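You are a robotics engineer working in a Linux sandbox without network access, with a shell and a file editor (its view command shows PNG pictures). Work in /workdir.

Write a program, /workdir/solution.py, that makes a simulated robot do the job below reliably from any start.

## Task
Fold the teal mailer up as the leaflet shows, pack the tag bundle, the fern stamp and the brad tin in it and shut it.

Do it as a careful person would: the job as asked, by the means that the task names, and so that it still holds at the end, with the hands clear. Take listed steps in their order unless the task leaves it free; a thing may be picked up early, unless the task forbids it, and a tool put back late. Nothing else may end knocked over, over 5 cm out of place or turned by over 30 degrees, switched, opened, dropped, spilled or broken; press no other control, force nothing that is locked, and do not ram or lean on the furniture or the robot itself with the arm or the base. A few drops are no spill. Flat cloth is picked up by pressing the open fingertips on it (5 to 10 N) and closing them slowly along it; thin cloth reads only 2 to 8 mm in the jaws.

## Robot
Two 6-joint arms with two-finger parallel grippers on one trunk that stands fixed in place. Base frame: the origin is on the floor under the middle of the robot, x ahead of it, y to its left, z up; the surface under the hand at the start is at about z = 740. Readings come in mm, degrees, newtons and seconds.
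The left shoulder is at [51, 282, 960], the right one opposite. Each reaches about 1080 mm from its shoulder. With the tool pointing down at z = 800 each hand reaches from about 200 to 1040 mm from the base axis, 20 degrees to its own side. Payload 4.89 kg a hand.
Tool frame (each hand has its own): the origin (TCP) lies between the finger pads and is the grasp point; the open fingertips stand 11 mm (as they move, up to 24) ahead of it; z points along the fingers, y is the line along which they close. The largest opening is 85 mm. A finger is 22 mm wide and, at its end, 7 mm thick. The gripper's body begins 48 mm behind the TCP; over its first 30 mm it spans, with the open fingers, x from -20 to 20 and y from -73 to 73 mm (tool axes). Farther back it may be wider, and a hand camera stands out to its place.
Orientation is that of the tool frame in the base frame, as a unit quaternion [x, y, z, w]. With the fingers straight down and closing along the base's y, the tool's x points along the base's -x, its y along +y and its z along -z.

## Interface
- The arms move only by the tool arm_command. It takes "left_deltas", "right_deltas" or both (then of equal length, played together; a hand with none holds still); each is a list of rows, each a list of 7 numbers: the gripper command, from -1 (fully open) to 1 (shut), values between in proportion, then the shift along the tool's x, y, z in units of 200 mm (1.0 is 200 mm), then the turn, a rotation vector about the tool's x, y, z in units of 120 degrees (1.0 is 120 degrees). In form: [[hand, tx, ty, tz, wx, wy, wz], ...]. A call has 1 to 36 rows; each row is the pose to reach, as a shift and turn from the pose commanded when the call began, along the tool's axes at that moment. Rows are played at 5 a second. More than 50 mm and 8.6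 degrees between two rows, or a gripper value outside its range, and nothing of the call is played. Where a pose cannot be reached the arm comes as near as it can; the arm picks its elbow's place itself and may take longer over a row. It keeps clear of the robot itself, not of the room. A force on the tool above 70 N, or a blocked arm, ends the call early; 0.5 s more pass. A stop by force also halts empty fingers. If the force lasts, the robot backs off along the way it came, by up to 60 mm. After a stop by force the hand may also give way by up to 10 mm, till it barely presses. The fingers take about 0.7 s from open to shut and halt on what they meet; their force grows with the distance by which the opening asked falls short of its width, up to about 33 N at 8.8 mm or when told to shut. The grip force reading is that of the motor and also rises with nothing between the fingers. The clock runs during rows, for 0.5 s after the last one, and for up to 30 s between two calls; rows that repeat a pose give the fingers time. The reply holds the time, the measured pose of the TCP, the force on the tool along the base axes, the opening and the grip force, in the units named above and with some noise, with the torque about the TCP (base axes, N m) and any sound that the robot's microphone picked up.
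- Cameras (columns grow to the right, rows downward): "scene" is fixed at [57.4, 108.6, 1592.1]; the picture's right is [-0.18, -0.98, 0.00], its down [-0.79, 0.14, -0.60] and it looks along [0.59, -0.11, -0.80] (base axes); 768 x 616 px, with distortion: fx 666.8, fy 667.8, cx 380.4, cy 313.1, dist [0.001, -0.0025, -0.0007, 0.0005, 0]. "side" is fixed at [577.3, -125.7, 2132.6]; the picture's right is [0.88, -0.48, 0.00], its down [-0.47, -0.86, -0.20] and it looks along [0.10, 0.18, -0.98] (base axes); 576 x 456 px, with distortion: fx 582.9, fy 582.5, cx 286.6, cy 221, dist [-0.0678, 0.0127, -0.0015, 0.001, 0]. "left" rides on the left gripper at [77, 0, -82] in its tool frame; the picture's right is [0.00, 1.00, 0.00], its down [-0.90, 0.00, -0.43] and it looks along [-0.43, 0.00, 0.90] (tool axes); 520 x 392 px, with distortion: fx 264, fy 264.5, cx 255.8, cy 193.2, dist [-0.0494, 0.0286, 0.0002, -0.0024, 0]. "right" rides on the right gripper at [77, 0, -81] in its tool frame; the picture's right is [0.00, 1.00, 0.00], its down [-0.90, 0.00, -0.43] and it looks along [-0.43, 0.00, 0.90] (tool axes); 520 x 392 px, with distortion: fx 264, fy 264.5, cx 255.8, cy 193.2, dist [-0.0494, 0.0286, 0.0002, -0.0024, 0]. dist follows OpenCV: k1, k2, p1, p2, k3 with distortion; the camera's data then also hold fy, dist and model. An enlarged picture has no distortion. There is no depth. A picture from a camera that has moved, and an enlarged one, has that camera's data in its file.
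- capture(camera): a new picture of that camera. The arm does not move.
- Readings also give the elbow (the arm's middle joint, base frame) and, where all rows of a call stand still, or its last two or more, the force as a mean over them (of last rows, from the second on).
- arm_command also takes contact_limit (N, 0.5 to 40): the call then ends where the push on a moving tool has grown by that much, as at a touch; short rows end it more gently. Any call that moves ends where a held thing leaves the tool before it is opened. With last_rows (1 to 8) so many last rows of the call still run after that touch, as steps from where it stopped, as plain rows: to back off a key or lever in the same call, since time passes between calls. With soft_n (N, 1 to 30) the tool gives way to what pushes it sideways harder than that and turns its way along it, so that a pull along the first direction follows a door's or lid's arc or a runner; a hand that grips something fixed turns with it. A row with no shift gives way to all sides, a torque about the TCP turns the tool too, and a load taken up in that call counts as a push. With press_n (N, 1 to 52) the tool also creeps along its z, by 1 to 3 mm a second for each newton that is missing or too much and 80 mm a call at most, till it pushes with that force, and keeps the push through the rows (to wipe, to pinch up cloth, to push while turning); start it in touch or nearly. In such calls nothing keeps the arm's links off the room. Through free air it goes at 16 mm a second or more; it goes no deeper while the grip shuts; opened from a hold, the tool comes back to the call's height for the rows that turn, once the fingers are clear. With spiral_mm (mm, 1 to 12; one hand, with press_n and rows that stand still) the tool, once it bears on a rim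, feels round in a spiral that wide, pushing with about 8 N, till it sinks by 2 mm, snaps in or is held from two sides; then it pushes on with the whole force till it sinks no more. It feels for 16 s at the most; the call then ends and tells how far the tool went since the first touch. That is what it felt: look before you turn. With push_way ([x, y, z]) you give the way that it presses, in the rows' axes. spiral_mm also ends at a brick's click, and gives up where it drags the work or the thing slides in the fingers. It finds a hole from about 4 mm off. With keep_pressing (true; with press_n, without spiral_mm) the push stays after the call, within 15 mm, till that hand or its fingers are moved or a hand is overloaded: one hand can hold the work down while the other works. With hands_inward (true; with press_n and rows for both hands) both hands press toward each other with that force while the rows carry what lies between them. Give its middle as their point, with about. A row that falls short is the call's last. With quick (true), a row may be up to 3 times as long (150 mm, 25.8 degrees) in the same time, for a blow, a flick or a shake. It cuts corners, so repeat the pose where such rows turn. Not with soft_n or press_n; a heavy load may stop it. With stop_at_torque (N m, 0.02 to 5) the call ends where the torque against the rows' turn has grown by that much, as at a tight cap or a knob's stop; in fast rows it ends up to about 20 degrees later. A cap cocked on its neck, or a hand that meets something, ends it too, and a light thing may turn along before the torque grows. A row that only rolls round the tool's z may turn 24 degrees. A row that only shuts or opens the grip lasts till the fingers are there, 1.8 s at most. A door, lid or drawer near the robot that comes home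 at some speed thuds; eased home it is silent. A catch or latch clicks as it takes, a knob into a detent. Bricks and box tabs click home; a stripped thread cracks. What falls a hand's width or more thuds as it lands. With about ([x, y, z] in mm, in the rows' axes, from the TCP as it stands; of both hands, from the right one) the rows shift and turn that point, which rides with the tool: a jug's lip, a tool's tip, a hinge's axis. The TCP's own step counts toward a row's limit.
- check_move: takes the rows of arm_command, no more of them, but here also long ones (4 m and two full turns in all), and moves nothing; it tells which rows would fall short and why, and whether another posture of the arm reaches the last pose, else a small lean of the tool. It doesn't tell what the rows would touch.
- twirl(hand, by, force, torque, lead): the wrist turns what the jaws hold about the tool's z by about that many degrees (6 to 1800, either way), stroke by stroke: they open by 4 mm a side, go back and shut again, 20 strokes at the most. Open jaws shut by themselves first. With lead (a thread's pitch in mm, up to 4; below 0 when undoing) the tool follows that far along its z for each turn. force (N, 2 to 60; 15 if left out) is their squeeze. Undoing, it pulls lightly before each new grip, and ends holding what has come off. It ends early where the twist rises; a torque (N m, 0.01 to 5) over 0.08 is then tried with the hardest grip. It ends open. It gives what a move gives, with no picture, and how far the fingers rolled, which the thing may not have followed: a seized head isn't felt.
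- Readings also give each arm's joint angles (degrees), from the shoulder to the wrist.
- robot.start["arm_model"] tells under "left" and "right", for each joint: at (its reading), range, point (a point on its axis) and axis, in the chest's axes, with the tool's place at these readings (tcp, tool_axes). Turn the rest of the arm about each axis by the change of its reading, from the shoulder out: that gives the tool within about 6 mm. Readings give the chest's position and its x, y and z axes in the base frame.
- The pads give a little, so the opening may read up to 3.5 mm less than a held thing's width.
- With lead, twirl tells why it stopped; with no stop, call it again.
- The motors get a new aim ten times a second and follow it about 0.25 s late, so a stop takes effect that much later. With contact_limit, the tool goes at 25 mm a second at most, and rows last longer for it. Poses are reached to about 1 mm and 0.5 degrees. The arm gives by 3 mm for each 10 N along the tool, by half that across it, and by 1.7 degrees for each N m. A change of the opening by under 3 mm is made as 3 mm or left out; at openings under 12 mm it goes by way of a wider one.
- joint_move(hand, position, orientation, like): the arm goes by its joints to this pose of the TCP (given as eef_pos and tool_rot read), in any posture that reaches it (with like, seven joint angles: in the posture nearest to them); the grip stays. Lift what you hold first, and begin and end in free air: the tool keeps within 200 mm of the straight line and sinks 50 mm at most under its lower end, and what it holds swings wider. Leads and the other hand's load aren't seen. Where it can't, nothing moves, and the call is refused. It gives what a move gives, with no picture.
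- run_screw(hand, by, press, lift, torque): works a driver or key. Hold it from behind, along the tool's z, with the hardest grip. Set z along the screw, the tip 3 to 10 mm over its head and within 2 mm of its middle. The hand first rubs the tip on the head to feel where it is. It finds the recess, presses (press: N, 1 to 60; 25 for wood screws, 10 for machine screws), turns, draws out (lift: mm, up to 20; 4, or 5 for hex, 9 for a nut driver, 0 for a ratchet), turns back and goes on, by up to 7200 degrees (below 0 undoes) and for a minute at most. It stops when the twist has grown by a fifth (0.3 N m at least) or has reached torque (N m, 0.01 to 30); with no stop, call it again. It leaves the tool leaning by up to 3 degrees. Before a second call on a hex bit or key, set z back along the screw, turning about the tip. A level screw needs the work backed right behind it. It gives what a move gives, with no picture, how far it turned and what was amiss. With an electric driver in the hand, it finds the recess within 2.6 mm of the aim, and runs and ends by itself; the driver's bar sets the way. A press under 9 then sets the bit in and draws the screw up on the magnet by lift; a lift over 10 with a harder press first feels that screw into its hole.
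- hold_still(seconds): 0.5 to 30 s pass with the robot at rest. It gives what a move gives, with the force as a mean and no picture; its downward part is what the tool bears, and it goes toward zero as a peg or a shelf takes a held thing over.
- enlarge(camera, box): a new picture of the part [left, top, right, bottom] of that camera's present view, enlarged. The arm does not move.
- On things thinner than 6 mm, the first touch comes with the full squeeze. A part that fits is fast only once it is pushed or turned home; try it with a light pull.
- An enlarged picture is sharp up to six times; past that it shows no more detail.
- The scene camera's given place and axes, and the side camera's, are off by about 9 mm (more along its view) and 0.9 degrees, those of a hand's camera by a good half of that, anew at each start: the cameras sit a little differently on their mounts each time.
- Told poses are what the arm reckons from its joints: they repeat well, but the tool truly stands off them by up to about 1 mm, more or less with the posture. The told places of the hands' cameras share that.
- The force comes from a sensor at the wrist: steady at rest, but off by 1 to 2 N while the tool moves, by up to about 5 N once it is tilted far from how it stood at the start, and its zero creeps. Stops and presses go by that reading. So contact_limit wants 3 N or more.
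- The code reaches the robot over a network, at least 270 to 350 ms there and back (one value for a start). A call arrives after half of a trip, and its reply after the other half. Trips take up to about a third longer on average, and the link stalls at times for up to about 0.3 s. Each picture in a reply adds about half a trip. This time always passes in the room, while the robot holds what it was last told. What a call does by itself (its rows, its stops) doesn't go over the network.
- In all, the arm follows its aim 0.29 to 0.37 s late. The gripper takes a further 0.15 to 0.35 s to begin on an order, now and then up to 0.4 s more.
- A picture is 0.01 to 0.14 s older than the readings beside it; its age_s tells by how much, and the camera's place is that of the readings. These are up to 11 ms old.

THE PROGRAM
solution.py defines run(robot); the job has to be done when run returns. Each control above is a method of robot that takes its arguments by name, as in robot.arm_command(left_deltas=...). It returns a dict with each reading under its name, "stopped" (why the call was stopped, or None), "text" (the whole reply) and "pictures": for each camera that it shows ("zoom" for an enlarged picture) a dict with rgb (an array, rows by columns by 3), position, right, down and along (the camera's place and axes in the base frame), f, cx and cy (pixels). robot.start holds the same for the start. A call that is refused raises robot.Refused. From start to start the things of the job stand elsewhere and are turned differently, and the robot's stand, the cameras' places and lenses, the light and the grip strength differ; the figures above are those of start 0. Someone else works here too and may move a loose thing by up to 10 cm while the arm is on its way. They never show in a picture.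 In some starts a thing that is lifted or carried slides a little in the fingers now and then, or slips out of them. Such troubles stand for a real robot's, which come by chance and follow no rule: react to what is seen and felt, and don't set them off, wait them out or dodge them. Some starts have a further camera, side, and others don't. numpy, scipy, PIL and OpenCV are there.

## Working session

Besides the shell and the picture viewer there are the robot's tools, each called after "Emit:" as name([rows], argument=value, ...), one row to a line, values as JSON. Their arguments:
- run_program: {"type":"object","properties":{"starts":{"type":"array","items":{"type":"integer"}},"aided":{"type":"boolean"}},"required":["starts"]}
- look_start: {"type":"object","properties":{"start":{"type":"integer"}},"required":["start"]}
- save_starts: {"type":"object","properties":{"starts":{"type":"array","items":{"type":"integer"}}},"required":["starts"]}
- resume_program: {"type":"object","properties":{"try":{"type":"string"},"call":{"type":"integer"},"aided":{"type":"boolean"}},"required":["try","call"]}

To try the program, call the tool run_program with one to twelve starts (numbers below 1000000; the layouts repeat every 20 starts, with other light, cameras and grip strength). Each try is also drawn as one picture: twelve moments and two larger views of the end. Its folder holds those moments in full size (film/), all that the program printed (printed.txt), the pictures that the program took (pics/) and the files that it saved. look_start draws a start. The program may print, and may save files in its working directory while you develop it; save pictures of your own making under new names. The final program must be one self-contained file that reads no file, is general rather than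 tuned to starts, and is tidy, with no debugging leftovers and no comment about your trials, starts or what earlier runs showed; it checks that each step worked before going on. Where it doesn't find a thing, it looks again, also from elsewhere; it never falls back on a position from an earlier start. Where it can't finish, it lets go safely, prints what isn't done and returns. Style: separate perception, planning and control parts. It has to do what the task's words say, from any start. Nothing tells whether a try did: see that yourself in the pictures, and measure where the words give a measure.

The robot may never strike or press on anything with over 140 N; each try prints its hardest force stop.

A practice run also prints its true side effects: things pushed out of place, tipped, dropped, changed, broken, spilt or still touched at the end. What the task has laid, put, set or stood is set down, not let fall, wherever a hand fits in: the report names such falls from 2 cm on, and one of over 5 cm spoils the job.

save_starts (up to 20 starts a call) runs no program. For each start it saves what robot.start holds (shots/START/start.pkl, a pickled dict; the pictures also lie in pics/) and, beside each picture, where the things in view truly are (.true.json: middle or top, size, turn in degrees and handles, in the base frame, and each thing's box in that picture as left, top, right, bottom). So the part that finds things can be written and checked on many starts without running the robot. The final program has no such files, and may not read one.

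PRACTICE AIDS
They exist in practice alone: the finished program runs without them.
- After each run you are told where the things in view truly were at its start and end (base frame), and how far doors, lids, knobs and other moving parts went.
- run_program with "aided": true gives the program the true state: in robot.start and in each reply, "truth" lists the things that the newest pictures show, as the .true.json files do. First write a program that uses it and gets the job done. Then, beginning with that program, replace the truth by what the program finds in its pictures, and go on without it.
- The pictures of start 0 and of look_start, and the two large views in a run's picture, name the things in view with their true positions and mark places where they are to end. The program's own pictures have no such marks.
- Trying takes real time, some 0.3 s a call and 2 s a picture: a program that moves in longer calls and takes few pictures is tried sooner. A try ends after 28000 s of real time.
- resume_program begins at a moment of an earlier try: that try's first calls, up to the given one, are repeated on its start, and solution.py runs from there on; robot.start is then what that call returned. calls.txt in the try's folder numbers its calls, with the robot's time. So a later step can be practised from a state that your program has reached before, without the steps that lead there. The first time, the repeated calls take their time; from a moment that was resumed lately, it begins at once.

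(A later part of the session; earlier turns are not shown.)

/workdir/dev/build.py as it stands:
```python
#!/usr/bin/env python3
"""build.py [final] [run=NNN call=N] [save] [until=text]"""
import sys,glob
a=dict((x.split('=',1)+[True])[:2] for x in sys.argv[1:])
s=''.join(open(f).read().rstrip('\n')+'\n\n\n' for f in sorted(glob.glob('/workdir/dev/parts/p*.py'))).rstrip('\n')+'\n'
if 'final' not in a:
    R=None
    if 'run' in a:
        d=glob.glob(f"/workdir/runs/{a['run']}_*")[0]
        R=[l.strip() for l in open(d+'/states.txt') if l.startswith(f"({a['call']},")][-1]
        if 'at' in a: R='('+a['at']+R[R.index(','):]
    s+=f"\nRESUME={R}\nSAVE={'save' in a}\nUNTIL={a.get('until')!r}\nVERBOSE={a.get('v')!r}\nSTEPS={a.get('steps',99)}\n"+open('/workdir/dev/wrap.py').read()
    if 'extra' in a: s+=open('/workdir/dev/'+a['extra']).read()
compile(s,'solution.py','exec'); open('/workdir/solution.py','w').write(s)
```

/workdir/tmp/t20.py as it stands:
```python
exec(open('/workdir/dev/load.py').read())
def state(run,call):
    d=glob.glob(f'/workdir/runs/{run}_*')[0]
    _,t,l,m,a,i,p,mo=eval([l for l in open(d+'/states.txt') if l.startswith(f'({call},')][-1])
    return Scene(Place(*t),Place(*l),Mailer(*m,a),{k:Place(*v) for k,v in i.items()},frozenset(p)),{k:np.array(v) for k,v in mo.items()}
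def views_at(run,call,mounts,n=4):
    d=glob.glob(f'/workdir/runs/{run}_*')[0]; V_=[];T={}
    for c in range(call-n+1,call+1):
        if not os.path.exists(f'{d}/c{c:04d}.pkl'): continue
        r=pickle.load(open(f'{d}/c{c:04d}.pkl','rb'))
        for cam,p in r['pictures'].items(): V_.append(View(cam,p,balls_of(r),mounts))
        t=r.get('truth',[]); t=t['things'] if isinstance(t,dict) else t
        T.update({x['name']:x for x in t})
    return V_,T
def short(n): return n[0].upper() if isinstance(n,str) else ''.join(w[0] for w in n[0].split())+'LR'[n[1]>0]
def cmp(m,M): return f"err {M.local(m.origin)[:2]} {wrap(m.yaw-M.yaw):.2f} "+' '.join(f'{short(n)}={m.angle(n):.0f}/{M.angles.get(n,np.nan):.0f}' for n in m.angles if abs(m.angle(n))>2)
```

Emit:
run_program(starts=[27,28,29,30,31,32], aided=true)

```text
start 27: the program ran to its end; ended at 581 s after 140 calls; force stops 0; side effects: none; picture: runs/052_start27/film.png
truly, at the start (base frame, mm): teal mailer middle [448.0, -138.0, 741.0], turned -54.0 degrees; tag bundle middle [515.0, -580.0, 748.0], turned -130.0 degrees; teal mailer inside top [451.0, -136.0, 743.0], turned -54.0 degrees; fern stamp middle [361.0, -415.0, 748.0], turned -1.0 degrees; brad tin middle [489.0, -411.0, 748.0], turned -78.0 degrees; teal mailer lid middle [584.0, -40.0, 741.0], turned to -0.0 degrees (shut 90.0, open 0.0); teal mailer left lid wing middle [524.0, 43.0, 741.0], turned to 0.0 degrees (shut 90.0, open 0.0); teal mailer back wall middle [517.0, -88.0, 741.0], turned to -0.0 degrees (shut 90.0, open 0.0); teal mailer tuck flap middle [649.0, 7.0, 741.0], turned to -0.0 degrees (shut 90.0, open 0.0); teal mailer left back ear middle [452.0, -2.0, 741.0], turned to 0.0 degrees (shut 90.0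, open 0.0); teal mailer right lid wing middle [643.0, -122.0, 741.0], turned to 0.0 degrees (shut 90.0, open 0.0); mailer leaflet middle [728.0, -554.0, 873.0], turned -93.0 degrees; teal mailer right back ear middle [578.0, -177.0, 741.0], turned to 0.0 degrees (shut 90.0, open 0.0); blue sky card middle [509.0, -920.0, 803.0], turned -90.0 degrees; yellow fence card middle [473.0, -920.0, 803.0], turned -90.0 degrees; teal mailer left outer wall middle [376.0, -39.0, 741.0], turned to -0.0 degrees (shut 90.0, open 0.0)
truly, at the end (base frame, mm): teal mailer middle [448.0, -138.0, 742.0], turned -54.0 degrees; tag bundle middle [515.0, -580.0, 748.0], turned -130.0 degrees; teal mailer inside top [451.0, -136.0, 743.0], turned -54.0 degrees; fern stamp middle [361.0, -415.0, 748.0], turned -1.0 degrees; brad tin middle [489.0, -411.0, 748.0], turned -78.0 degrees; teal mailer right back ear middle [565.0, -157.0, 764.0], turned to 91.7 degrees (shut 90.0, open 0.0); teal mailer left outer wall middle [376.0, -39.0, 742.0], turned to 0.0 degrees (shut 90.0, open 0.0); teal mailer left wall top middle [355.0, -9.0, 742.0], turned to -0.0 degrees (shut 90.0, open 0.0); teal mailer right outer wall middle [519.0, -237.0, 742.0], turned to 0.0 degrees (shut 90.0, open 0.0); teal mailer right wall top middle [541.0, -267.0, 742.0], turned to -0.0 degrees (shut 90.0, open 0.0); teal mailer left back ear middle [453.0, -2.0, 742.0], turned to 0.1 degrees (shut 90.0, open 0.0); teal mailer left inner wall middle [334.0, 20.0, 742.0], turned to -0.0 degrees (shut 90.0, open 0.0); teal mailer right inner wall middle [562.0, -296.0, 742.0], turned to -0.0 degrees (shut 90.0, open 0.0); teal mailer left front ear middle [317.0, -100.0, 742.0], turned to 0.0 degrees (shut 90.0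, open 0.0); teal mailer right front ear middle [443.0, -274.0, 742.0], turned to -0.0 degrees (shut 90.0, open 0.0); teal mailer left lid wing middle [525.0, 43.0, 742.0], turned to 0.1 degrees (shut 90.0, open 0.0)
truly, parts that move: teal mailer lid turns from 90 (shut) to 0 (open) degrees: -0 at the start, -0 to -0 on the way, 0 at the end; teal mailer left lid wing turns from 90 (shut) to 0 (open) degrees: 0 at the start, 0 to 0.1 on the way, 0.1 at the end; teal mailer back wall turns from 90 (shut) to 0 (open) degrees: -0 at the start, -0 to -0 on the way, 0 at the end; teal mailer tuck flap turns from 90 (shut) to 0 (open) degrees: -0 at the start, -0 to -0 on the way, -0 at the end; teal mailer left back ear turns from 90 (shut) to 0 (open) degrees: 0 at the start, 0 to 0.1 on the way, 0.1 at the end; teal mailer right lid wing turns from 90 (shut) to 0 (open) degrees: 0 at the start, 0 to 0 on the way, 0 at the end; teal mailer right back ear turns from 90 (shut) to 0 (open) degrees: 0 at the start, 0 to 168 on the way, 91.7 at the end; teal mailer left outer wall turns from 90 (shut) to 0 (open) degrees: -0 at the start, -0 to -0 on the way, 0 at the end
trouble with 'slide the mailer': the left hand fell short of its goal
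trouble with 'slide the mailer': the left hand fell short of its goal
trouble with 'slide the mailer': the left hand fell short of its goal
trouble with 'slide the mailer': the left hand fell short of its goal
trouble with 'slide the mailer': the left hand fell short of its goal
trouble with 'slide the mailer': the left hand fell short of its goal
trouble with 'slide the mailer': the left hand fell short of its goal
trouble with 'slide the mailer': the left hand fell short of its goal
trouble with 'slide the mailer': the left hand fell short of its goal
trouble with 'slide the mailer': the left hand fell short of its goal
trouble with 'slide the mailer': the left hand fell short of its goal
trouble with 'slide the mailer': the left hand fell short of its goal
ENDED Lost("'None' keeps failing")

start 28: the program ran to its end; ended at 1345 s after 554 calls; force stops 0; side effects: none; picture: runs/052_start28/film.png
truly, at the start (base frame, mm): teal mailer middle [588.0, 190.0, 741.0], turned -33.0 degrees; tag bundle middle [902.0, -198.0, 748.0], turned -150.0 degrees; teal mailer inside top [591.0, 193.0, 743.0], turned -33.0 degrees; fern stamp middle [893.0, 62.0, 748.0], turned -24.0 degrees; brad tin middle [736.0, -53.0, 748.0], turned 82.0 degrees; teal mailer lid middle [681.0, 331.0, 741.0], turned to -0.0 degrees (shut 90.0, open 0.0); teal mailer back wall middle [635.0, 261.0, 741.0], turned to -0.0 degrees (shut 90.0, open 0.0); teal mailer left lid wing middle [596.0, 386.0, 741.0], turned to 0.0 degrees (shut 90.0, open 0.0); teal mailer left back ear middle [544.0, 319.0, 741.0], turned to 0.0 degrees (shut 90.0, open 0.0); teal mailer tuck flap middle [724.0, 397.0, 741.0], turned to -0.0 degrees (shut 90.0, open 0.0); teal mailer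 right lid wing middle [766.0, 274.0, 741.0], turned to 0.0 degrees (shut 90.0, open 0.0); teal mailer left outer wall middle [486.0, 257.0, 741.0], turned to -0.0 degrees (shut 90.0, open 0.0); teal mailer right back ear middle [724.0, 200.0, 741.0], turned to 0.0 degrees (shut 90.0, open 0.0); teal mailer left wall top middle [456.0, 277.0, 741.0], turned to -0.0 degrees (shut 90.0, open 0.0); teal mailer left inner wall middle [426.0, 296.0, 741.0], turned to -0.0 degrees (shut 90.0, open 0.0); teal mailer right outer wall middle [690.0, 123.0, 741.0], turned to -0.0 degrees (shut 90.0, open 0.0)
truly, at the end (base frame, mm): teal mailer middle [601.0, 143.0, 741.0], turned -54.0 degrees; tag bundle middle [902.0, -198.0, 748.0], turned -150.0 degrees; teal mailer inside top [604.0, 145.0, 743.0], turned -54.0 degrees; fern stamp middle [893.0, 62.0, 748.0], turned -24.0 degrees; brad tin middle [736.0, -53.0, 748.0], turned 82.0 degrees; teal mailer tuck flap middle [645.0, 175.0, 938.0], turned to -0.0 degrees (shut 90.0, open 0.0); teal mailer right lid wing middle [704.0, 92.0, 858.0], turned to 0.1 degrees (shut 90.0, open 0.0); teal mailer left lid wing middle [584.0, 256.0, 858.0], turned to 0.1 degrees (shut 90.0, open 0.0); teal mailer lid middle [644.0, 174.0, 858.0], turned to 0.0 degrees (shut 90.0, open 0.0); teal mailer right wall top middle [651.0, 74.0, 809.0], turned to 85.8 degrees (shut 90.0, open 0.0); teal mailer left inner wall middle [521.0, 252.0, 799.0], turned to 8.5 degrees (shut 90.0, open 0.0); teal mailer right outer wall middle [653.0, 71.0, 775.0], turned to 89.6 degrees (shut 90.0, open 0.0); teal mailer right inner wall middle [649.0, 77.0, 776.0], turned to 93.5 degrees (shut 90.0, open 0.0); teal mailer left front ear middle [526.0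, 196.0, 774.0], turned to 85.5 degrees (shut 90.0, open 0.0); teal mailer right back ear middle [675.0, 91.0, 774.0], turned to 89.4 degrees (shut 90.0, open 0.0); teal mailer left wall top middle [512.0, 264.0, 767.0], turned to 89.2 degrees (shut 90.0, open 0.0)
truly, parts that move: teal mailer lid turns from 90 (shut) to 0 (open) degrees: -0 at the start, -0 to -0 on the way, 0 at the end; teal mailer back wall turns from 90 (shut) to 0 (open) degrees: -0 at the start, -0 to 89.6 on the way, 89.1 at the end; teal mailer left lid wing turns from 90 (shut) to 0 (open) degrees: 0 at the start, 0 to 0.1 on the way, 0.1 at the end; teal mailer left back ear turns from 90 (shut) to 0 (open) degrees: 0 at the start, 0 to 168.5 on the way, 91.6 at the end; teal mailer tuck flap turns from 90 (shut) to 0 (open) degrees: -0 at the start, -0 to -0 on the way, -0 at the end; teal mailer right lid wing turns from 90 (shut) to 0 (open) degrees: 0 at the start, 0 to 0.1 on the way, 0.1 at the end; teal mailer left outer wall turns from 90 (shut) to 0 (open) degrees: -0 at the start, -0 to 90.4 on the way, 18.9 at the end; teal mailer right back ear turns from 90 (shut) to 0 (open) degrees: 0 at the start, 0 to 170.1 on the way, 89.4 at the end
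trouble with 'roll the left side wall in': the side wall's tab did not click home
trouble with 'roll the left side wall in': the side wall squeezed to 3.6 mm, which is not three layers
trouble with 'roll the left side wall in': the side wall squeezed to 3.2 mm, which is not three layers
trouble with 'roll the left side wall in': the side wall squeezed to 3.6 mm, which is not three layers
ENDED Lost("'roll the left side wall in' keeps failing")

start 29: the program ran to its end; ended at 1165 s after 484 calls; force stops 3, the hardest at 77 N; side effects: none; picture: runs/052_start29/film.png
truly, at the start (base frame, mm): teal mailer middle [570.0, 216.0, 741.0], turned -26.0 degrees; tag bundle middle [806.0, -191.0, 748.0], turned 120.0 degrees; teal mailer inside top [571.0, 220.0, 743.0], turned -26.0 degrees; fern stamp middle [751.0, -112.0, 748.0], turned 122.0 degrees; brad tin middle [839.0, 50.0, 748.0], turned 71.0 degrees; teal mailer lid middle [642.0, 368.0, 741.0], turned to -0.0 degrees (shut 90.0, open 0.0); teal mailer back wall middle [606.0, 293.0, 741.0], turned to -0.0 degrees (shut 90.0, open 0.0); teal mailer right lid wing middle [734.0, 324.0, 741.0], turned to 0.0 degrees (shut 90.0, open 0.0); teal mailer right back ear middle [703.0, 245.0, 741.0], turned to 0.0 degrees (shut 90.0, open 0.0); teal mailer tuck flap middle [677.0, 440.0, 741.0], turned to -0.0 degrees (shut 90.0, open 0.0); teal mailer left lid wing middle [550.0, 412.0, 741.0], turned to 0.0 degrees (shut 90.0, open 0.0); teal mailer left back ear middle [509.0, 338.0, 741.0], turned to 0.0 degrees (shut 90.0, open 0.0); teal mailer right outer wall middle [680.0, 164.0, 741.0], turned to -0.0 degrees (shut 90.0, open 0.0); teal mailer right wall top middle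 [713.0, 148.0, 741.0], turned to -0.0 degrees (shut 90.0, open 0.0); teal mailer left outer wall middle [460.0, 269.0, 741.0], turned to -0.0 degrees (shut 90.0, open 0.0); teal mailer right inner wall middle [745.0, 132.0, 741.0], turned to -0.0 degrees (shut 90.0, open 0.0)
truly, at the end (base frame, mm): teal mailer middle [572.0, 152.0, 741.0], turned -61.0 degrees; tag bundle middle [806.0, -191.0, 748.0], turned 120.0 degrees; teal mailer inside top [576.0, 154.0, 743.0], turned -61.0 degrees; fern stamp middle [751.0, -112.0, 748.0], turned 122.0 degrees; brad tin middle [839.0, 50.0, 748.0], turned 71.0 degrees; teal mailer tuck flap middle [621.0, 180.0, 938.0], turned to -0.0 degrees (shut 90.0, open 0.0); teal mailer right lid wing middle [670.0, 91.0, 858.0], turned to -0.8 degrees (shut 90.0, open 0.0); teal mailer left lid wing middle [570.0, 268.0, 858.0], turned to 0.1 degrees (shut 90.0, open 0.0); teal mailer left inner wall middle [521.0, 244.0, 820.0], turned to -9.6 degrees (shut 90.0, open 0.0); teal mailer lid middle [620.0, 179.0, 858.0], turned to -0.3 degrees (shut 90.0, open 0.0); teal mailer right wall top middle [614.0, 78.0, 809.0], turned to 86.1 degrees (shut 90.0, open 0.0); teal mailer left wall top middle [508.0, 266.0, 794.0], turned to 94.3 degrees (shut 90.0, open 0.0); teal mailer right inner wall middle [612.0, 82.0, 776.0], turned to 93.2 degrees (shut 90.0, open 0.0); teal mailer right outer wall middle [616.0, 75.0, 775.0], turned to 89.6 degrees (shut 90.0, open 0.0); teal mailer left front ear middle [505.0, 213.0, 774.0], turned to 87.7 degrees (shut 90.0, open 0.0); teal mailer right back ear middle [640.0, 93.0, 774.0], turned to 89.4 degrees (shut 90.0, open 0.0)
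truly, parts that move: teal mailer lid turns from 90 (shut) to 0 (open) degrees: -0 at the start, -0.4 to 0.2 on the way, -0.3 at the end; teal mailer back wall turns from 90 (shut) to 0 (open) degrees: -0 at the start, -0.1 to 89.5 on the way, 88.8 at the end; teal mailer right lid wing turns from 90 (shut) to 0 (open) degrees: 0 at the start, -1 to 0 on the way, -0.8 at the end; teal mailer right back ear turns from 90 (shut) to 0 (open) degrees: 0 at the start, 0 to 169.2 on the way, 89.4 at the end; teal mailer tuck flap turns from 90 (shut) to 0 (open) degrees: -0 at the start, -0 to -0 on the way, -0 at the end; teal mailer left lid wing turns from 90 (shut) to 0 (open) degrees: 0 at the start, 0 to 0.1 on the way, 0.1 at the end; teal mailer left back ear turns from 90 (shut) to 0 (open) degrees: 0 at the start, 0 to 169.5 on the way, 87.6 at the end; teal mailer right outer wall turns from 90 (shut) to 0 (open) degrees: -0 at the start, -0.1 to 90.4 on the way, 89.6 at the end
trouble with 'roll the left side wall in': the side wall's tab did not click home
trouble with 'roll the left side wall in': stopped in row 2 (left hand): the force on the tool passed its limit at 77 N (the readings are from after the stop); the commanded pose is now the measured one
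trouble with 'roll the left side wall in': stopped in row 3 (left hand): the force on the tool passed its limit at 76 N (the readings are from after the stop); the commanded pose is now the measured one
trouble with 'roll the left side wall in': stopped in row 3 (left hand): the force on the tool passed its limit at 74 N (the readings are from after the stop); the commanded pose is now the measured one
ENDED Lost("'roll the left side wall in' keeps failing")

start 30: the program ran to its end; ended at 1308 s after 521 calls; force stops 1, the hardest at 74 N; side effects: none; picture: runs/052_start30/film.png
truly, at the start (base frame, mm): teal mailer middle [554.0, 30.0, 741.0], turned -35.0 degrees; tag bundle middle [816.0, -194.0, 748.0], turned 66.0 degrees; teal mailer inside top [557.0, 34.0, 743.0], turned -35.0 degrees; fern stamp middle [866.0, -56.0, 748.0], turned 51.0 degrees; brad tin middle [788.0, 31.0, 748.0], turned 141.0 degrees; teal mailer left lid wing middle [569.0, 226.0, 741.0], turned to 0.0 degrees (shut 90.0, open 0.0); teal mailer left back ear middle [515.0, 161.0, 741.0], turned to 0.0 degrees (shut 90.0, open 0.0); teal mailer lid middle [652.0, 168.0, 741.0], turned to -0.0 degrees (shut 90.0, open 0.0); teal mailer back wall middle [604.0, 100.0, 741.0], turned to -0.0 degrees (shut 90.0, open 0.0); teal mailer tuck flap middle [698.0, 232.0, 741.0], turned to -0.0 degrees (shut 90.0, open 0.0); teal mailer left outer wall middle [455.0, 101.0, 741.0], turned to -0.0 degrees (shut 90.0, open 0.0); teal mailer left wall top middle [425.0, 122.0, 741.0], turned to -0.0 degrees (shut 90.0, open 0.0); teal mailer left inner wall middle [396.0, 143.0, 741.0], turned to -0.0 degrees (shut 90.0, open 0.0); teal mailer right lid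 wing middle [735.0, 108.0, 741.0], turned to 0.0 degrees (shut 90.0, open 0.0); teal mailer right front ear middle [594.0, -100.0, 741.0], turned to -0.0 degrees (shut 90.0, open 0.0); teal mailer right back ear middle [691.0, 36.0, 741.0], turned to 0.0 degrees (shut 90.0, open 0.0)
truly, at the end (base frame, mm): teal mailer middle [519.0, 102.0, 741.0], turned -73.0 degrees; tag bundle middle [816.0, -194.0, 748.0], turned 66.0 degrees; teal mailer inside top [523.0, 103.0, 743.0], turned -73.0 degrees; fern stamp middle [866.0, -56.0, 748.0], turned 51.0 degrees; brad tin middle [788.0, 31.0, 748.0], turned 141.0 degrees; teal mailer tuck flap middle [571.0, 118.0, 938.0], turned to -0.0 degrees (shut 90.0, open 0.0); teal mailer right lid wing middle [600.0, 21.0, 858.0], turned to 0.2 degrees (shut 90.0, open 0.0); teal mailer left lid wing middle [540.0, 215.0, 858.0], turned to 0.1 degrees (shut 90.0, open 0.0); teal mailer lid middle [570.0, 118.0, 858.0], turned to 0.7 degrees (shut 90.0, open 0.0); teal mailer right wall top middle [545.0, 20.0, 809.0], turned to 87.1 degrees (shut 90.0, open 0.0); teal mailer left inner wall middle [480.0, 229.0, 797.0], turned to 8.8 degrees (shut 90.0, open 0.0); teal mailer right outer wall middle [546.0, 17.0, 775.0], turned to 89.6 degrees (shut 90.0, open 0.0); teal mailer right inner wall middle [543.0, 24.0, 776.0], turned to 92.3 degrees (shut 90.0, open 0.0); teal mailer left front ear middle [466.0, 175.0, 774.0], turned to 87.0 degrees (shut 90.0, open 0.0); teal mailer right back ear middle [573.0, 29.0, 774.0], turned to 89.4 degrees (shut 90.0, open 0.0); teal mailer left wall top middle [474.0, 246.0, 766.0], turned to 92.7 degrees (shut 90.0, open 0.0)
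truly, parts that move: teal mailer left lid wing turns from 90 (shut) to 0 (open) degrees: 0 at the start, 0 to 0.1 on the way, 0.1 at the end; teal mailer left back ear turns from 90 (shut) to 0 (open) degrees: 0 at the start, 0 to 170.1 on the way, 92.3 at the end; teal mailer lid turns from 90 (shut) to 0 (open) degrees: -0 at the start, -0 to 0.8 on the way, 0.7 at the end; teal mailer back wall turns from 90 (shut) to 0 (open) degrees: -0 at the start, -0.1 to 90.6 on the way, 88.9 at the end; teal mailer tuck flap turns from 90 (shut) to 0 (open) degrees: -0 at the start, -0 to -0 on the way, -0 at the end; teal mailer left outer wall turns from 90 (shut) to 0 (open) degrees: -0 at the start, -1.9 to 90.5 on the way, 18.3 at the end; teal mailer left wall top turns from 90 (shut) to 0 (open) degrees: -0 at the start, -0.5 to 152.5 on the way, 92.7 at the end; teal mailer left inner wall turns from 90 (shut) to 0 (open) degrees: -0 at the start, -58.9 to 136.6 on the way, 8.8 at the end
trouble with 'roll the left side wall in': the side wall's tab did not click home
trouble with 'roll the left side wall in': stopped in row 3 (left hand): the force on the tool passed its limit at 74 N (the readings are from after the stop); the commanded pose is now the measured one
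trouble with 'roll the left side wall in': the side wall squeezed to 19.6 mm, which is not three layers
trouble with 'roll the left side wall in': the side wall squeezed to 3.2 mm, which is not three layers
ENDED Lost("'roll the left side wall in' keeps failing")

start 31: the program ran to its end; ended at 1155 s after 443 calls; force stops 0; side effects: none; picture: runs/052_start31/film.png
truly, at the start (base frame, mm): teal mailer middle [513.0, 149.0, 741.0], turned -22.0 degrees; tag bundle middle [699.0, -82.0, 748.0], turned -126.0 degrees; teal mailer inside top [514.0, 152.0, 743.0], turned -22.0 degrees; fern stamp middle [607.0, -68.0, 748.0], turned 103.0 degrees; brad tin middle [770.0, -127.0, 748.0], turned -97.0 degrees; teal mailer right lid wing middle [671.0, 265.0, 741.0], turned to 0.0 degrees (shut 90.0, open 0.0); teal mailer lid middle [577.0, 304.0, 741.0], turned to -0.0 degrees (shut 90.0, open 0.0); teal mailer tuck flap middle [608.0, 378.0, 741.0], turned to -0.0 degrees (shut 90.0, open 0.0); teal mailer right back ear middle [644.0, 185.0, 741.0], turned to 0.0 degrees (shut 90.0, open 0.0); teal mailer back wall middle [545.0, 227.0, 741.0], turned to -0.0 degrees (shut 90.0, open 0.0); teal mailer left lid wing middle [483.0, 343.0, 741.0], turned to 0.0 degrees (shut 90.0, open 0.0); teal mailer right outer wall middle [625.0, 102.0, 741.0], turned to -0.0 degrees (shut 90.0, open 0.0); teal mailer left back ear middle [445.0, 267.0, 741.0], turned to 0.0 degrees (shut 90.0, open 0.0); teal mailer right wall top middle [659.0, 88.0, 741.0], turned to -0.0 degrees (shut 90.0, open 0.0); teal mailer right inner wall middle [693.0, 74.0, 741.0], turned to -0.0 degrees (shut 90.0, open 0.0); teal mailer left outer wall middle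 [400.0, 195.0, 741.0], turned to -0.0 degrees (shut 90.0, open 0.0)
truly, at the end (base frame, mm): teal mailer middle [437.0, 196.0, 742.0], turned -102.0 degrees; tag bundle middle [699.0, -82.0, 748.0], turned -126.0 degrees; teal mailer inside top [441.0, 195.0, 743.0], turned -102.0 degrees; fern stamp middle [607.0, -68.0, 748.0], turned 103.0 degrees; brad tin middle [770.0, -127.0, 748.0], turned -97.0 degrees; teal mailer right inner wall middle [410.0, 66.0, 804.0], turned to 73.1 degrees (shut 90.0, open 0.0); teal mailer right front ear middle [391.0, 117.0, 774.0], turned to 85.1 degrees (shut 90.0, open 0.0); teal mailer right wall top middle [406.0, 49.0, 776.0], turned to 25.6 degrees (shut 90.0, open 0.0); teal mailer right back ear middle [501.0, 95.0, 764.0], turned to 90.5 degrees (shut 90.0, open 0.0); teal mailer front wall middle [387.0, 207.0, 775.0], turned to 89.5 degrees (shut 90.0, open 0.0); teal mailer right outer wall middle [413.0, 80.0, 757.0], turned to 27.4 degrees (shut 90.0, open 0.0); teal mailer left front ear middle [427.0, 286.0, 774.0], turned to 86.3 degrees (shut 90.0, open 0.0); teal mailer left inner wall middle [478.0, 386.0, 743.0], turned to 1.2 degrees (shut 90.0, open 0.0); teal mailer left back ear middle [537.0, 262.0, 764.0], turned to 87.0 degrees (shut 90.0, open 0.0); teal mailer left wall top middle [471.0, 351.0, 742.0], turned to 1.1 degrees (shut 90.0, open 0.0); door lever middle [503.0, 731.0, 1021.0], turned to -0.0 degrees (shut 0.0, open 40.0)
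truly, parts that move: teal mailer right lid wing turns from 90 (shut) to 0 (open) degrees: 0 at the start, 0 to 8.3 on the way, 1.3 at the end; teal mailer lid turns from 90 (shut) to 0 (open) degrees: -0 at the start, -0.3 to 0.2 on the way, 0 at the end; teal mailer tuck flap turns from 90 (shut) to 0 (open) degrees: -0 at the start, -0 to 1.2 on the way, 1.2 at the end; teal mailer right back ear turns from 90 (shut) to 0 (open) degrees: 0 at the start, 0 to 167.9 on the way, 90.5 at the end; teal mailer back wall turns from 90 (shut) to 0 (open) degrees: -0 at the start, -10.9 to 87.4 on the way, 0.4 at the end; teal mailer left lid wing turns from 90 (shut) to 0 (open) degrees: 0 at the start, 0 to 0.2 on the way, 0.1 at the end; teal mailer right outer wall turns from 90 (shut) to 0 (open) degrees: -0 at the start, -0.2 to 90.4 on the way, 27.4 at the end; teal mailer left back ear turns from 90 (shut) to 0 (open) degrees: 0 at the start, 0 to 168.7 on the way, 87 at the end
trouble with 'crease the left back ear': the right hand fell short of its goal
trouble with 'raise the back wall and roll a side wall in': the side wall's tab did not click home
trouble with 'raise the back wall and roll a side wall in': the flap's edge slipped off the fingertip
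trouble with 'raise the back wall and roll a side wall in': the fingertip did not meet the flap's edge
ENDED Lost('there is no room for the next step')

start 32: the program ran to its end; ended at 1311 s after 505 calls; force stops 3, the hardest at 77 N; side effects: none; picture: runs/052_start32/film.png
truly, at the start (base frame, mm): teal mailer middle [544.0, 195.0, 741.0], turned -36.0 degrees; tag bundle middle [848.0, -159.0, 748.0], turned -147.0 degrees; teal mailer inside top [546.0, 198.0, 743.0], turned -36.0 degrees; fern stamp middle [808.0, 9.0, 748.0], turned -70.0 degrees; brad tin middle [681.0, -74.0, 748.0], turned -47.0 degrees; teal mailer lid middle [643.0, 331.0, 741.0], turned to -0.0 degrees (shut 90.0, open 0.0); teal mailer right lid wing middle [725.0, 270.0, 741.0], turned to 0.0 degrees (shut 90.0, open 0.0); teal mailer back wall middle [594.0, 264.0, 741.0], turned to -0.0 degrees (shut 90.0, open 0.0); teal mailer tuck flap middle [690.0, 395.0, 741.0], turned to -0.0 degrees (shut 90.0, open 0.0); teal mailer right back ear middle [680.0, 199.0, 741.0], turned to 0.0 degrees (shut 90.0, open 0.0); teal mailer left lid wing middle [561.0, 390.0, 741.0], turned to 0.0 degrees (shut 90.0, open 0.0); teal mailer left back ear middle [506.0, 326.0, 741.0], turned to 0.0 degrees (shut 90.0, open 0.0); teal mailer right outer wall middle [642.0, 123.0, 741.0], turned to -0.0 degrees (shut 90.0, open 0.0); teal mailer right wall top middle [672.0, 101.0, 741.0], turned to -0.0 degrees (shut 90.0, open 0.0); teal mailer left outer wall middle [445.0, 267.0, 741.0], turned to -0.0 degrees (shut 90.0, open 0.0); teal mailer right inner wall middle [701.0, 80.0, 741.0], turned to -0.0 degrees (shut 90.0, open 0.0)
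truly, at the end (base frame, mm): teal mailer middle [527.0, 160.0, 741.0], turned -68.0 degrees; tag bundle middle [848.0, -159.0, 748.0], turned -147.0 degrees; teal mailer inside top [530.0, 162.0, 743.0], turned -68.0 degrees; fern stamp middle [808.0, 9.0, 748.0], turned -70.0 degrees; brad tin middle [681.0, -74.0, 748.0], turned -47.0 degrees; teal mailer tuck flap middle [582.0, 182.0, 938.0], turned to -0.0 degrees (shut 90.0, open 0.0); teal mailer right lid wing middle [616.0, 87.0, 858.0], turned to 0.1 degrees (shut 90.0, open 0.0); teal mailer left lid wing middle [541.0, 275.0, 858.0], turned to 0.1 degrees (shut 90.0, open 0.0); teal mailer left inner wall middle [486.0, 262.0, 819.0], turned to -7.9 degrees (shut 90.0, open 0.0); teal mailer lid middle [579.0, 181.0, 858.0], turned to -0.0 degrees (shut 90.0, open 0.0); teal mailer right wall top middle [558.0, 81.0, 809.0], turned to 87.2 degrees (shut 90.0, open 0.0); teal mailer left wall top middle [478.0, 283.0, 792.0], turned to 92.9 degrees (shut 90.0, open 0.0); teal mailer right outer wall middle [559.0, 78.0, 775.0], turned to 89.6 degrees (shut 90.0, open 0.0); teal mailer right inner wall middle [557.0, 85.0, 776.0], turned to 92.2 degrees (shut 90.0, open 0.0); teal mailer left front ear middle [468.0, 230.0, 774.0], turned to 86.6 degrees (shut 90.0, open 0.0); teal mailer right back ear middle [586.0, 92.0, 774.0], turned to 89.6 degrees (shut 90.0, open 0.0)
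truly, parts that move: teal mailer lid turns from 90 (shut) to 0 (open) degrees: -0 at the start, -0.1 to -0 on the way, -0 at the end; teal mailer right lid wing turns from 90 (shut) to 0 (open) degrees: 0 at the start, 0 to 0.1 on the way, 0.1 at the end; teal mailer back wall turns from 90 (shut) to 0 (open) degrees: -0 at the start, -0 to 87.8 on the way, 87.8 at the end; teal mailer tuck flap turns from 90 (shut) to 0 (open) degrees: -0 at the start, -0 to -0 on the way, -0 at the end; teal mailer right back ear turns from 90 (shut) to 0 (open) degrees: 0 at the start, 0 to 170.4 on the way, 89.6 at the end; teal mailer left lid wing turns from 90 (shut) to 0 (open) degrees: 0 at the start, 0 to 0.1 on the way, 0.1 at the end; teal mailer left back ear turns from 90 (shut) to 0 (open) degrees: 0 at the start, 0 to 170.5 on the way, 92.3 at the end; teal mailer right outer wall turns from 90 (shut) to 0 (open) degrees: -0 at the start, -0.6 to 90.4 on the way, 89.6 at the end
trouble with 'roll the left side wall in': the side wall's tab did not click home
trouble with 'roll the left side wall in': stopped in row 3 (left hand): the force on the tool passed its limit at 70 N (the readings are from after the stop); the commanded pose is now the measured one
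trouble with 'roll the left side wall in': stopped in row 3 (left hand): the force on the tool passed its limit at 70 N (the readings are from after the stop); the commanded pose is now the measured one
trouble with 'roll the left side wall in': stopped in row 3 (left hand): the force on the tool passed its limit at 77 N (the readings are from after the stop); the commanded pose is now the measured one
ENDED Lost("'roll the left side wall in' keeps failing")
```

```bash
cd /workdir; for n in 28 29; do echo == $n; cut -c1-230 runs/052_start$n/log.txt | grep -v '   aim moved=[0-9.]* ov=[0-9.]* #[0-9]* t=[0-9]* err [^A-Za-z]*$' | head -34; done
```

```text
== 28
survey #21 t=91 err [-0.   0.4] -0.1 
   mounts {'left': array([ -0.1,   0.4,  -0.1,  -0.1,   2.8, -10.9]), 'right': array([-0.4,  0.2, -0.5, -4.3,  3.2, -1.3]), 'scene': array([ -1. ,  -0.3,  -0.1,  -1.1, -12.7,  22.5]), 'side': array([0. , 0.6, 0.5, 2.9, 1.7, 0.9])}
fold the front wall up [right slack 22] #21 real=225
   #51 STOP stopped in row 4 (left hand): the held thing left the tool; the commanded pose is now the measured one
  inspect ov=0.97 #58 t=206 err [0.1 0.4] -0.2 F=6/6
fold the front wall up [right slack 29] #58 real=297
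   #87 STOP stopped in row 4 (left hand): the held thing left the tool; the commanded pose is now the measured one
  inspect ov=0.94 #95 t=312 err [-0.1  0.3] -0.1 F=90/90 feL=-22/-21 feR=-21/-21
fold the right front ear in [right slack 30] #95 real=373
   #118 STOP stopped in row 4 (left hand): the held thing left the tool; the commanded pose is now the measured one
  inspect ov=0.94 #125 t=392 err [-0.1  0.4] -0.1 F=90/90 feL=-22/-21 feR=87/88
fold the left front ear in [right slack 30] #125 real=443
   #148 STOP stopped in row 4 (left hand): the held thing left the tool; the commanded pose is now the measured one
  inspect ov=0.94 #155 t=475 err [-0.3  0.3] 0.2 F=90/90 feL=87/86 feR=87/88
crease the left back ear [left slack 30] #155 real=504
   #184 STOP stopped in row 4 (right hand): the held thing left the tool; the commanded pose is now the measured one
  inspect ov=0.94 #192 t=561 err [-0.3  0.5] 0.2 F=90/90 feL=87/86 beL=92/92 feR=87/88
slide to [-241.6 -140.9    4.8] [left slack 30] #192 real=566
  inspect ov=0.95 #210 t=615 err [-0.3  0.4] -0.0 F=90/90 feL=87/85 beL=92/90 feR=87/88
crease the right back ear [right slack 28] #210 real=600
   #240 STOP stopped in row 4 (left hand): the held thing left the tool; the commanded pose is now the measured one
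  inspect ov=0.95 #249 t=718 err [-0.6  0.2] -0.0 F=90/90 feL=87/85 beL=92/90 feR=87/88 beR=89/90
raise the back wall and roll a side wall in [left slack 26] #249 real=654
   #280 STOP stopped in row 4 (right hand): the held thing left the tool; the commanded pose is now the measured one
   aim moved=2.5 ov=0.94 #286 t=803 err [0.5 0.7] -0.1 F=90/90 B=89/76 feL=87/85 beL=92/89 feR=87/88 beR=89/90
   aim moved=1.5 ov=0.94 #304 t=833 err [0.3 1.7] -0.6 F=90/89 B=89/85 feL=87/87 beL=92/89 feR=87/88 beR=89/90 oR=33/34 tR=4/4 iR=6/6
   #322 heard: click
  inspect ov=0.92 #335 t=899 err [-0.1 -0.1] -0.3 F=90/89 B=87/87 feL=87/86 beL=92/89 feR=87/89 beR=89/89 oR=90/90 tR=90/86 iR=90/93
slide to [-170.5 -145.9   -8.6] [left slack 30] #335 real=808
  inspect ov=0.92 #352 t=951 err [-0.   0.6] 0.3 F=90/90 B=87/87 feL=87/86 beL=92/89 feR=87/89 beR=89/89 oR=90/90 tR=90/86 iR=90/93
roll the left side wall in [left slack 22] #352 real=840
   aim moved=0.6 ov=0.92 #365 t=980 err [-0.2  1.2] 0.3 F=90/90 B=87/87 feL=87/86 beL=92/89 feR=87/90 beR=89/89 oR=90/90 tR=90/87 iR=90/94
   aim moved=0.3 ov=0.90 #383 t=1011 err [-0.3  1.1] 0.1 F=90/90 B=87/87 feL=87/86 beL=92/89 oL=33/35 tL=4/1 iL=6/7 feR=87/90 beR=89/89 oR=90/90 tR=90/87 iR=90/94
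trouble with 'roll the left side wall in': the side wall's tab did not click home
== 29
survey #21 t=91 err [0.9 0.3] 0.1 
   mounts {'left': array([-0.1,  0.1,  0.1, -0.6, -2.8, 10.3]), 'right': array([-0.2,  0. ,  0.3, -1.1, -3.4,  3.5]), 'scene': array([ 0.1,  0.5,  0. , -2.1,  0.3, 17.6]), 'side': array([ 0.2,  0.1, -0.1,  0.4,  4.6, -6.3])}
fold the front wall up [right slack 30] #21 real=258
   #51 STOP stopped in row 4 (left hand): the held thing left the tool; the commanded pose is now the measured one
  inspect ov=0.93 #59 t=224 err [1.  0.3] 0.1 F=89/88 feL=0/-17 feR=0/-17
fold the right front ear in [right slack 30] #59 real=343
   #82 STOP stopped in row 4 (left hand): the held thing left the tool; the commanded pose is now the measured one
  inspect ov=0.93 #89 t=302 err [1.  0.1] 0.2 F=89/89 feL=0/-17 feR=88/86
fold the left front ear in [right slack 30] #89 real=410
   #112 STOP stopped in row 4 (left hand): the held thing left the tool; the commanded pose is now the measured one
  inspect ov=0.93 #119 t=387 err [ 0.9 -0. ] 0.3 F=89/89 feL=87/88 feR=88/86
crease the left back ear [left slack 19] #119 real=475
   #148 STOP stopped in row 4 (right hand): the held thing left the tool; the commanded pose is now the measured one
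  inspect ov=0.93 #156 t=477 err [1.  0.4] 0.2 F=89/89 feL=87/88 beL=92/92 feR=88/86
slide to [-170.2 -106.3  -15.3] [left slack 30] #156 real=546
  inspect ov=0.94 #173 t=526 err [0.6 0.6] -0.2 F=89/89 feL=87/88 beL=92/90 feR=88/86
crease the right back ear [right slack 30] #173 real=572
   #201 STOP stopped in row 4 (left hand): the held thing left the tool; the commanded pose is now the measured one
  inspect ov=0.93 #208 t=597 err [0.8 0.5] -0.2 F=89/89 feL=87/88 beL=92/90 feR=88/86 beR=89/89
raise the back wall and roll a side wall in [left slack 25] #208 real=625
   #238 STOP stopped in row 4 (right hand): the held thing left the tool; the commanded pose is now the measured one
   aim moved=0.9 ov=0.97 #244 t=677 err [-0.2  0.5] 0.2 F=89/88 B=89/89 feL=87/88 beL=92/90 feR=88/86 beR=89/89
   aim moved=1.7 ov=0.96 #262 t=709 err [1.1 0.4] -0.1 F=89/88 B=89/90 feL=87/88 beL=92/90 feR=88/86 beR=89/89 oR=33/34 tR=4/6 iR=6/4
   #280 heard: click
  inspect ov=0.87 #292 t=770 err [0.6 0.4] -0.0 F=89/88 B=89/90 feL=87/88 beL=92/90 feR=88/89 beR=89/89 oR=90/90 tR=90/87 iR=90/93
roll the left side wall in [left slack 20] #292 real=775
   aim moved=0.9 ov=0.91 #305 t=801 err [1.1 0.9] 0.2 F=89/88 B=89/90 feL=87/88 beL=92/90 feR=88/90 beR=89/89 oR=90/90 tR=90/87 iR=90/93
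   aim moved=0.3 ov=0.88 #323 t=833 err [0.9 1. ] 0.3 F=89/89 B=89/89 feL=87/88 beL=92/90 oL=33/35 tL=4/2 iL=6/7 feR=88/90 beR=89/89 oR=90/90 tR=90/87 iR=90/94
trouble with 'roll the left side wall in': the side wall's tab did not click home
  inspect ov=0.86 #362 t=910 err [0.3 0.8] -0.0 F=89/90 B=89/89 feL=87/88 beL=92/90 oL=40/36 tL=37/27 iL=65/75 feR=88/90 beR=89/89 oR=90/90 tR=90/87 iR=90/93
roll the left side wall in [left slack 20] #362 real=884
   aim moved=0.9 ov=0.92 #375 t=940 err [0.2 1.2] -0.0 F=89/90 B=89/89 feL=87/88 beL=92/90 oL=40/40 tL=37/27 iL=65/75 feR=88/90 beR=89/89 oR=90/90 tR=90/87 iR=90/94
   aim moved=0.4 ov=0.89 #380 t=945 err [0.1 1.2] -0.1 F=89/90 B=89/89 feL=87/88 beL=92/90 oL=40/40 tL=37/27 iL=65/75 feR=88/90 beR=89/89 oR=90/90 tR=90/87 iR=90/94
   #392 STOP stopped in row 2 (left hand): the force on the tool passed its limit at 77 N (the readings are from after the 
```

```bash
cd /workdir; for n in 27 31; do echo == $n; cut -c1-230 runs/052_start$n/log.txt | grep -v '   aim moved=[0-9.]* ov=[0-9.]* #[0-9]* t=[0-9]* err [^A-Za-z]*$' | head -$((n==27?12:40)); done
```

```text
== 27
survey #21 t=89 err [-0.6 -0.3] -0.3 
   mounts {'left': array([-0.1,  0. ,  0.3,  7. , -1.3,  0.3]), 'right': array([ 0. ,  0.5,  0. , -0.6, -5. , -2.9]), 'scene': array([-0.6, -0.8,  0.1, -2.9,  2.1,  7.6]), 'side': array([ 0.1, -0.1, -0.3,  0.9,  7.1, -6.7])}
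crease the right back ear [right slack 30] #21 real=247
   #49 STOP stopped in row 4 (left hand): the held thing left the tool; the commanded pose is now the measured one
  inspect ov=0.95 #56 t=187 err [-0.8 -0.7] -0.2 beR=90/92
slide to [-187.6  -73.8   22. ] [left slack 30] #56 real=325
   #57 left hand out of reach, approached as far as the arm can: row 14 (row 14: the arm would meet the other arm; short by 14.0 mm and 1.0 degrees)
      gap -0.7 28 33 [38.8, 39.7, 0.0, 74.0, 116.1, 89.6, -104.4] [-4.9, 8.4, 0.0, 99.7, 93.7, 67.0, 146.4]
trouble with 'slide the mailer': the left hand fell short of its goal
  inspect ov=0.95 #63 t=221 err [-0.7 -0.5] -0.2 beR=90/92
slide to [-213.3  -99.1   26.7] [left slack 30] #63 real=363
   #64 left hand out of reach, approached as far as the arm can: row 13 (row 13: the arm would meet the other arm; short by 4.0 mm and 0.0 degrees)
== 31
survey #19 t=77 err [ 0.  -0.3] -0.1 
   mounts {'left': array([ 0. ,  0.6, -0.5,  5.8,  5. , -0.4]), 'right': array([ 0.4, -0.4,  0.1, -3.8, -1.9, -6. ]), 'scene': array([ 0.8,  0.4,  1.2, -1. , -0.6, -6.1]), 'side': array([-0.5, -0.3, -0.1,  2.3, -2.8, -4.3])}
fold the front wall up [right slack 30] #19 real=242
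   #48 STOP stopped in row 4 (left hand): the held thing left the tool; the commanded pose is now the measured one
  inspect ov=0.94 #56 t=207 err [ 0.2 -0.6] 0.1 F=91/90 feL=-23/-24 feR=-23/-24
fold the right front ear in [right slack 30] #56 real=323
   #79 STOP stopped in row 4 (left hand): the held thing left the tool; the commanded pose is now the measured one
  inspect ov=0.94 #86 t=287 err [ 0.2 -0.7] -0.0 F=91/91 feL=-23/-24 feR=87/88
fold the left front ear in [right slack 30] #86 real=390
   #109 STOP stopped in row 4 (left hand): the held thing left the tool; the commanded pose is now the measured one
  inspect ov=0.94 #116 t=371 err [ 0.1 -0.4] -0.2 F=91/91 feL=87/87 feR=87/87
crease the left back ear [right slack 23] #116 real=454
   #117 right hand out of reach, approached as far as the arm can: row 19 (row 19: the arm would meet the other arm; short by 16.0 mm and 3.0 degrees)
      gap 2.8 41 23 [4.0, -31.1, 0.0, 137.6, 133.2, 86.5, -97.3] [45.7, 46.8, 0.0, 68.4, 112.7, 88.9, -12.0]
trouble with 'crease the left back ear': the right hand fell short of its goal
   #118 right hand out of reach, approached as far as the arm can: row 2 (row 2: the arm would meet the other arm; short by 14.0 mm and 0.0 degrees)
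      gap 1.3 42 23 [4.0, -31.1, 0.0, 137.6, 133.2, 86.5, -97.3] [45.6, 46.0, 0.0, 67.8, 111.4, 88.8, -12.0]
  inspect ov=0.94 #124 t=387 err [ 0.2 -0.5] -0.1 F=91/91 feL=87/86 beL=17/0 feR=87/87
slide to [-242.8  -85.7   -4.8] [left slack 30] #124 real=482
  inspect ov=0.95 #141 t=448 err [ 0.3 -0.3] 0.1 F=91/90 feL=87/86 beL=17/0 feR=87/87
crease the right back ear [right slack 30] #141 real=517
   #169 STOP stopped in row 4 (left hand): the held thing left the tool; the commanded pose is now the measured one
  inspect ov=0.94 #176 t=521 err [ 0.3 -0.4] 0.0 F=91/90 feL=87/86 beL=17/0 feR=87/87 beR=91/91
crease the left back ear [left slack 19] #176 real=568
   #194 STOP stopped in row 4 (right hand): the held thing left the tool; the commanded pose is now the measured one
  inspect ov=0.94 #202 t=592 err [ 0.3 -0.5] 0.1 F=91/90 feL=87/86 feR=87/87 beR=91/91
crease the left back ear [left slack 19] #202 real=613
   #231 STOP stopped in row 4 (right hand): the held thing left the tool; the commanded pose is now the measured one
  inspect ov=0.94 #239 t=681 err [ 0.2 -0.5] 0.0 F=91/90 feL=87/86 beL=89/89 feR=87/87 beR=91/91
raise the back wall and roll a side wall in [left slack 25] #239 real=664
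   #269 STOP stopped in row 4 (right hand): the held thing left the tool; the commanded pose is now the measured one
   aim moved=1.5 ov=0.94 #275 t=763 err [-0.1  1.2] -0.4 F=91/90 B=89/80 feL=87/87 beL=89/90 feR=87/87 beR=91/91
   aim moved=0.9 ov=0.94 #293 t=794 err [0.1 1.3] -0.4 F=91/89 B=89/84 feL=87/88 beL=89/90 feR=87/87 beR=91/91 oR=33/34 tR=4/3 iR=6/7
trouble with 'raise the back wall and roll a side wall in': the side wall's tab did not click home
  inspect ov=0.94 #332 t=878 err [ 0.4 -0.3] 0.2 F=91/90 B=42/42 feL=87/86 beL=89/87 feR=87/86 beR=91/89 oR=41/40 tR=36/28 iR=68/77
slide to [-185.   -60.3  -44.5] [left slack 30] #332 real=824
  inspect ov=0.94 #350 t=937 err [0.3 0.5] 0.2 F=91/90 B=42/41 feL=87/86 beL=89/87 feR=87/86 beR=91/89 oR=41/41 tR=36/28 iR=68/77
raise the back wall and roll a side wall in [right slack 27] #350 real=855
   #368 STOP stopped in row 4 (left hand): the held thing left the tool; the commanded pose is now the measured one
   aim moved=19.2 ov=0.81 #374 t=990 err [10.3 31. ] 10.0 F=91/90 B=89/-1 feL=87/86 beL=89/87 feR=87/86 beR=91/88 oR=41/22 tR=36/37 iR=68/98
```

```bash
cd /workdir; cat > tmp/sel.sh <<'E'
#!/bin/bash
# make a unique run dir prefix for build.py
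ls -d /workdir/runs/$1* 
E
sed -i 's|d=glob.glob(f"/workdir/runs/{a\[.run.\]}_\*")\[0\]|d=glob.glob(f"/workdir/runs/{a[chr(114)+chr(117)+chr(110)]}*")[0]|' dev/build.py; grep -n glob dev/build.py; sed -i 's|/workdir/runs/{run}_\*|/workdir/runs/{run}*|g' tmp/t20.py; python3 dev/build.py run=052_start28 call=352 steps=1 v=side save; grep -n -A3 -B3 'click' runs/052_start28/calls.txt | head -20
```

```text
3:import sys,glob
5:s=''.join(open(f).read().rstrip('\n')+'\n\n\n' for f in sorted(glob.glob('/workdir/dev/parts/p*.py'))).rstrip('\n')+'\n'
9:        d=glob.glob(f"/workdir/runs/{a[chr(114)+chr(117)+chr(110)]}*")[0]
```

Emit:
resume_program(try="052_start28", call=352, aided=true)

```text
start 28: the program ran to its end; ended at 1080 s after 70 calls; force stops 0; side effects: none; picture: runs/053_start28/film.png
truly, at the start (base frame, mm): teal mailer middle [588.0, 190.0, 741.0], turned -33.0 degrees; tag bundle middle [902.0, -198.0, 748.0], turned -150.0 degrees; teal mailer inside top [591.0, 193.0, 743.0], turned -33.0 degrees; fern stamp middle [893.0, 62.0, 748.0], turned -24.0 degrees; brad tin middle [736.0, -53.0, 748.0], turned 82.0 degrees; teal mailer lid middle [681.0, 331.0, 741.0], turned to -0.0 degrees (shut 90.0, open 0.0); teal mailer back wall middle [635.0, 261.0, 741.0], turned to -0.0 degrees (shut 90.0, open 0.0); teal mailer left lid wing middle [596.0, 386.0, 741.0], turned to 0.0 degrees (shut 90.0, open 0.0); teal mailer left back ear middle [544.0, 319.0, 741.0], turned to 0.0 degrees (shut 90.0, open 0.0); teal mailer tuck flap middle [724.0, 397.0, 741.0], turned to -0.0 degrees (shut 90.0, open 0.0); teal mailer right lid wing middle [766.0, 274.0, 741.0], turned to 0.0 degrees (shut 90.0, open 0.0); teal mailer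 left outer wall middle [486.0, 257.0, 741.0], turned to -0.0 degrees (shut 90.0, open 0.0); teal mailer right back ear middle [724.0, 200.0, 741.0], turned to 0.0 degrees (shut 90.0, open 0.0); teal mailer left wall top middle [456.0, 277.0, 741.0], turned to -0.0 degrees (shut 90.0, open 0.0); teal mailer left inner wall middle [426.0, 296.0, 741.0], turned to -0.0 degrees (shut 90.0, open 0.0); teal mailer right outer wall middle [690.0, 123.0, 741.0], turned to -0.0 degrees (shut 90.0, open 0.0)
truly, at the end (base frame, mm): teal mailer middle [601.0, 145.0, 741.0], turned -54.0 degrees; tag bundle middle [902.0, -198.0, 748.0], turned -150.0 degrees; teal mailer inside top [604.0, 147.0, 743.0], turned -54.0 degrees; fern stamp middle [893.0, 62.0, 748.0], turned -24.0 degrees; brad tin middle [736.0, -53.0, 748.0], turned 82.0 degrees; teal mailer tuck flap middle [647.0, 179.0, 938.0], turned to -0.0 degrees (shut 90.0, open 0.0); teal mailer right lid wing middle [706.0, 96.0, 858.0], turned to 0.1 degrees (shut 90.0, open 0.0); teal mailer left lid wing middle [585.0, 260.0, 858.0], turned to 0.1 degrees (shut 90.0, open 0.0); teal mailer lid middle [646.0, 178.0, 858.0], turned to 0.8 degrees (shut 90.0, open 0.0); teal mailer left inner wall middle [535.0, 234.0, 825.0], turned to 60.1 degrees (shut 90.0, open 0.0); teal mailer right wall top middle [652.0, 76.0, 809.0], turned to 86.1 degrees (shut 90.0, open 0.0); teal mailer left wall top middle [523.0, 251.0, 797.0], turned to 20.0 degrees (shut 90.0, open 0.0); teal mailer right inner wall middle [649.0, 79.0, 776.0], turned to 93.2 degrees (shut 90.0, open 0.0); teal mailer right outer wall middle [653.0, 74.0, 775.0], turned to 89.6 degrees (shut 90.0, open 0.0); teal mailer right back ear middle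 [676.0, 94.0, 774.0], turned to 89.4 degrees (shut 90.0, open 0.0); teal mailer left front ear middle [527.0, 197.0, 773.0], turned to 86.5 degrees (shut 90.0, open 0.0)
truly, parts that move: teal mailer lid turns from 90 (shut) to 0 (open) degrees: -0 at the start, -0 to 0.8 on the way, 0.8 at the end; teal mailer back wall turns from 90 (shut) to 0 (open) degrees: -0 at the start, -0 to 87.6 on the way, 87.6 at the end; teal mailer left lid wing turns from 90 (shut) to 0 (open) degrees: 0 at the start, 0 to 0.1 on the way, 0.1 at the end; teal mailer left back ear turns from 90 (shut) to 0 (open) degrees: 0 at the start, 0 to 168.5 on the way, 91.2 at the end; teal mailer tuck flap turns from 90 (shut) to 0 (open) degrees: -0 at the start, -0 to -0 on the way, -0 at the end; teal mailer right lid wing turns from 90 (shut) to 0 (open) degrees: 0 at the start, 0 to 0.1 on the way, 0.1 at the end; teal mailer left outer wall turns from 90 (shut) to 0 (open) degrees: -0 at the start, -0 to 90.4 on the way, 41.3 at the end; teal mailer right back ear turns from 90 (shut) to 0 (open) degrees: 0 at the start, 0 to 170.1 on the way, 89.4 at the end
trouble with 'roll the left side wall in': the side wall's tab did not click home
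ENDED Lost('until')
```

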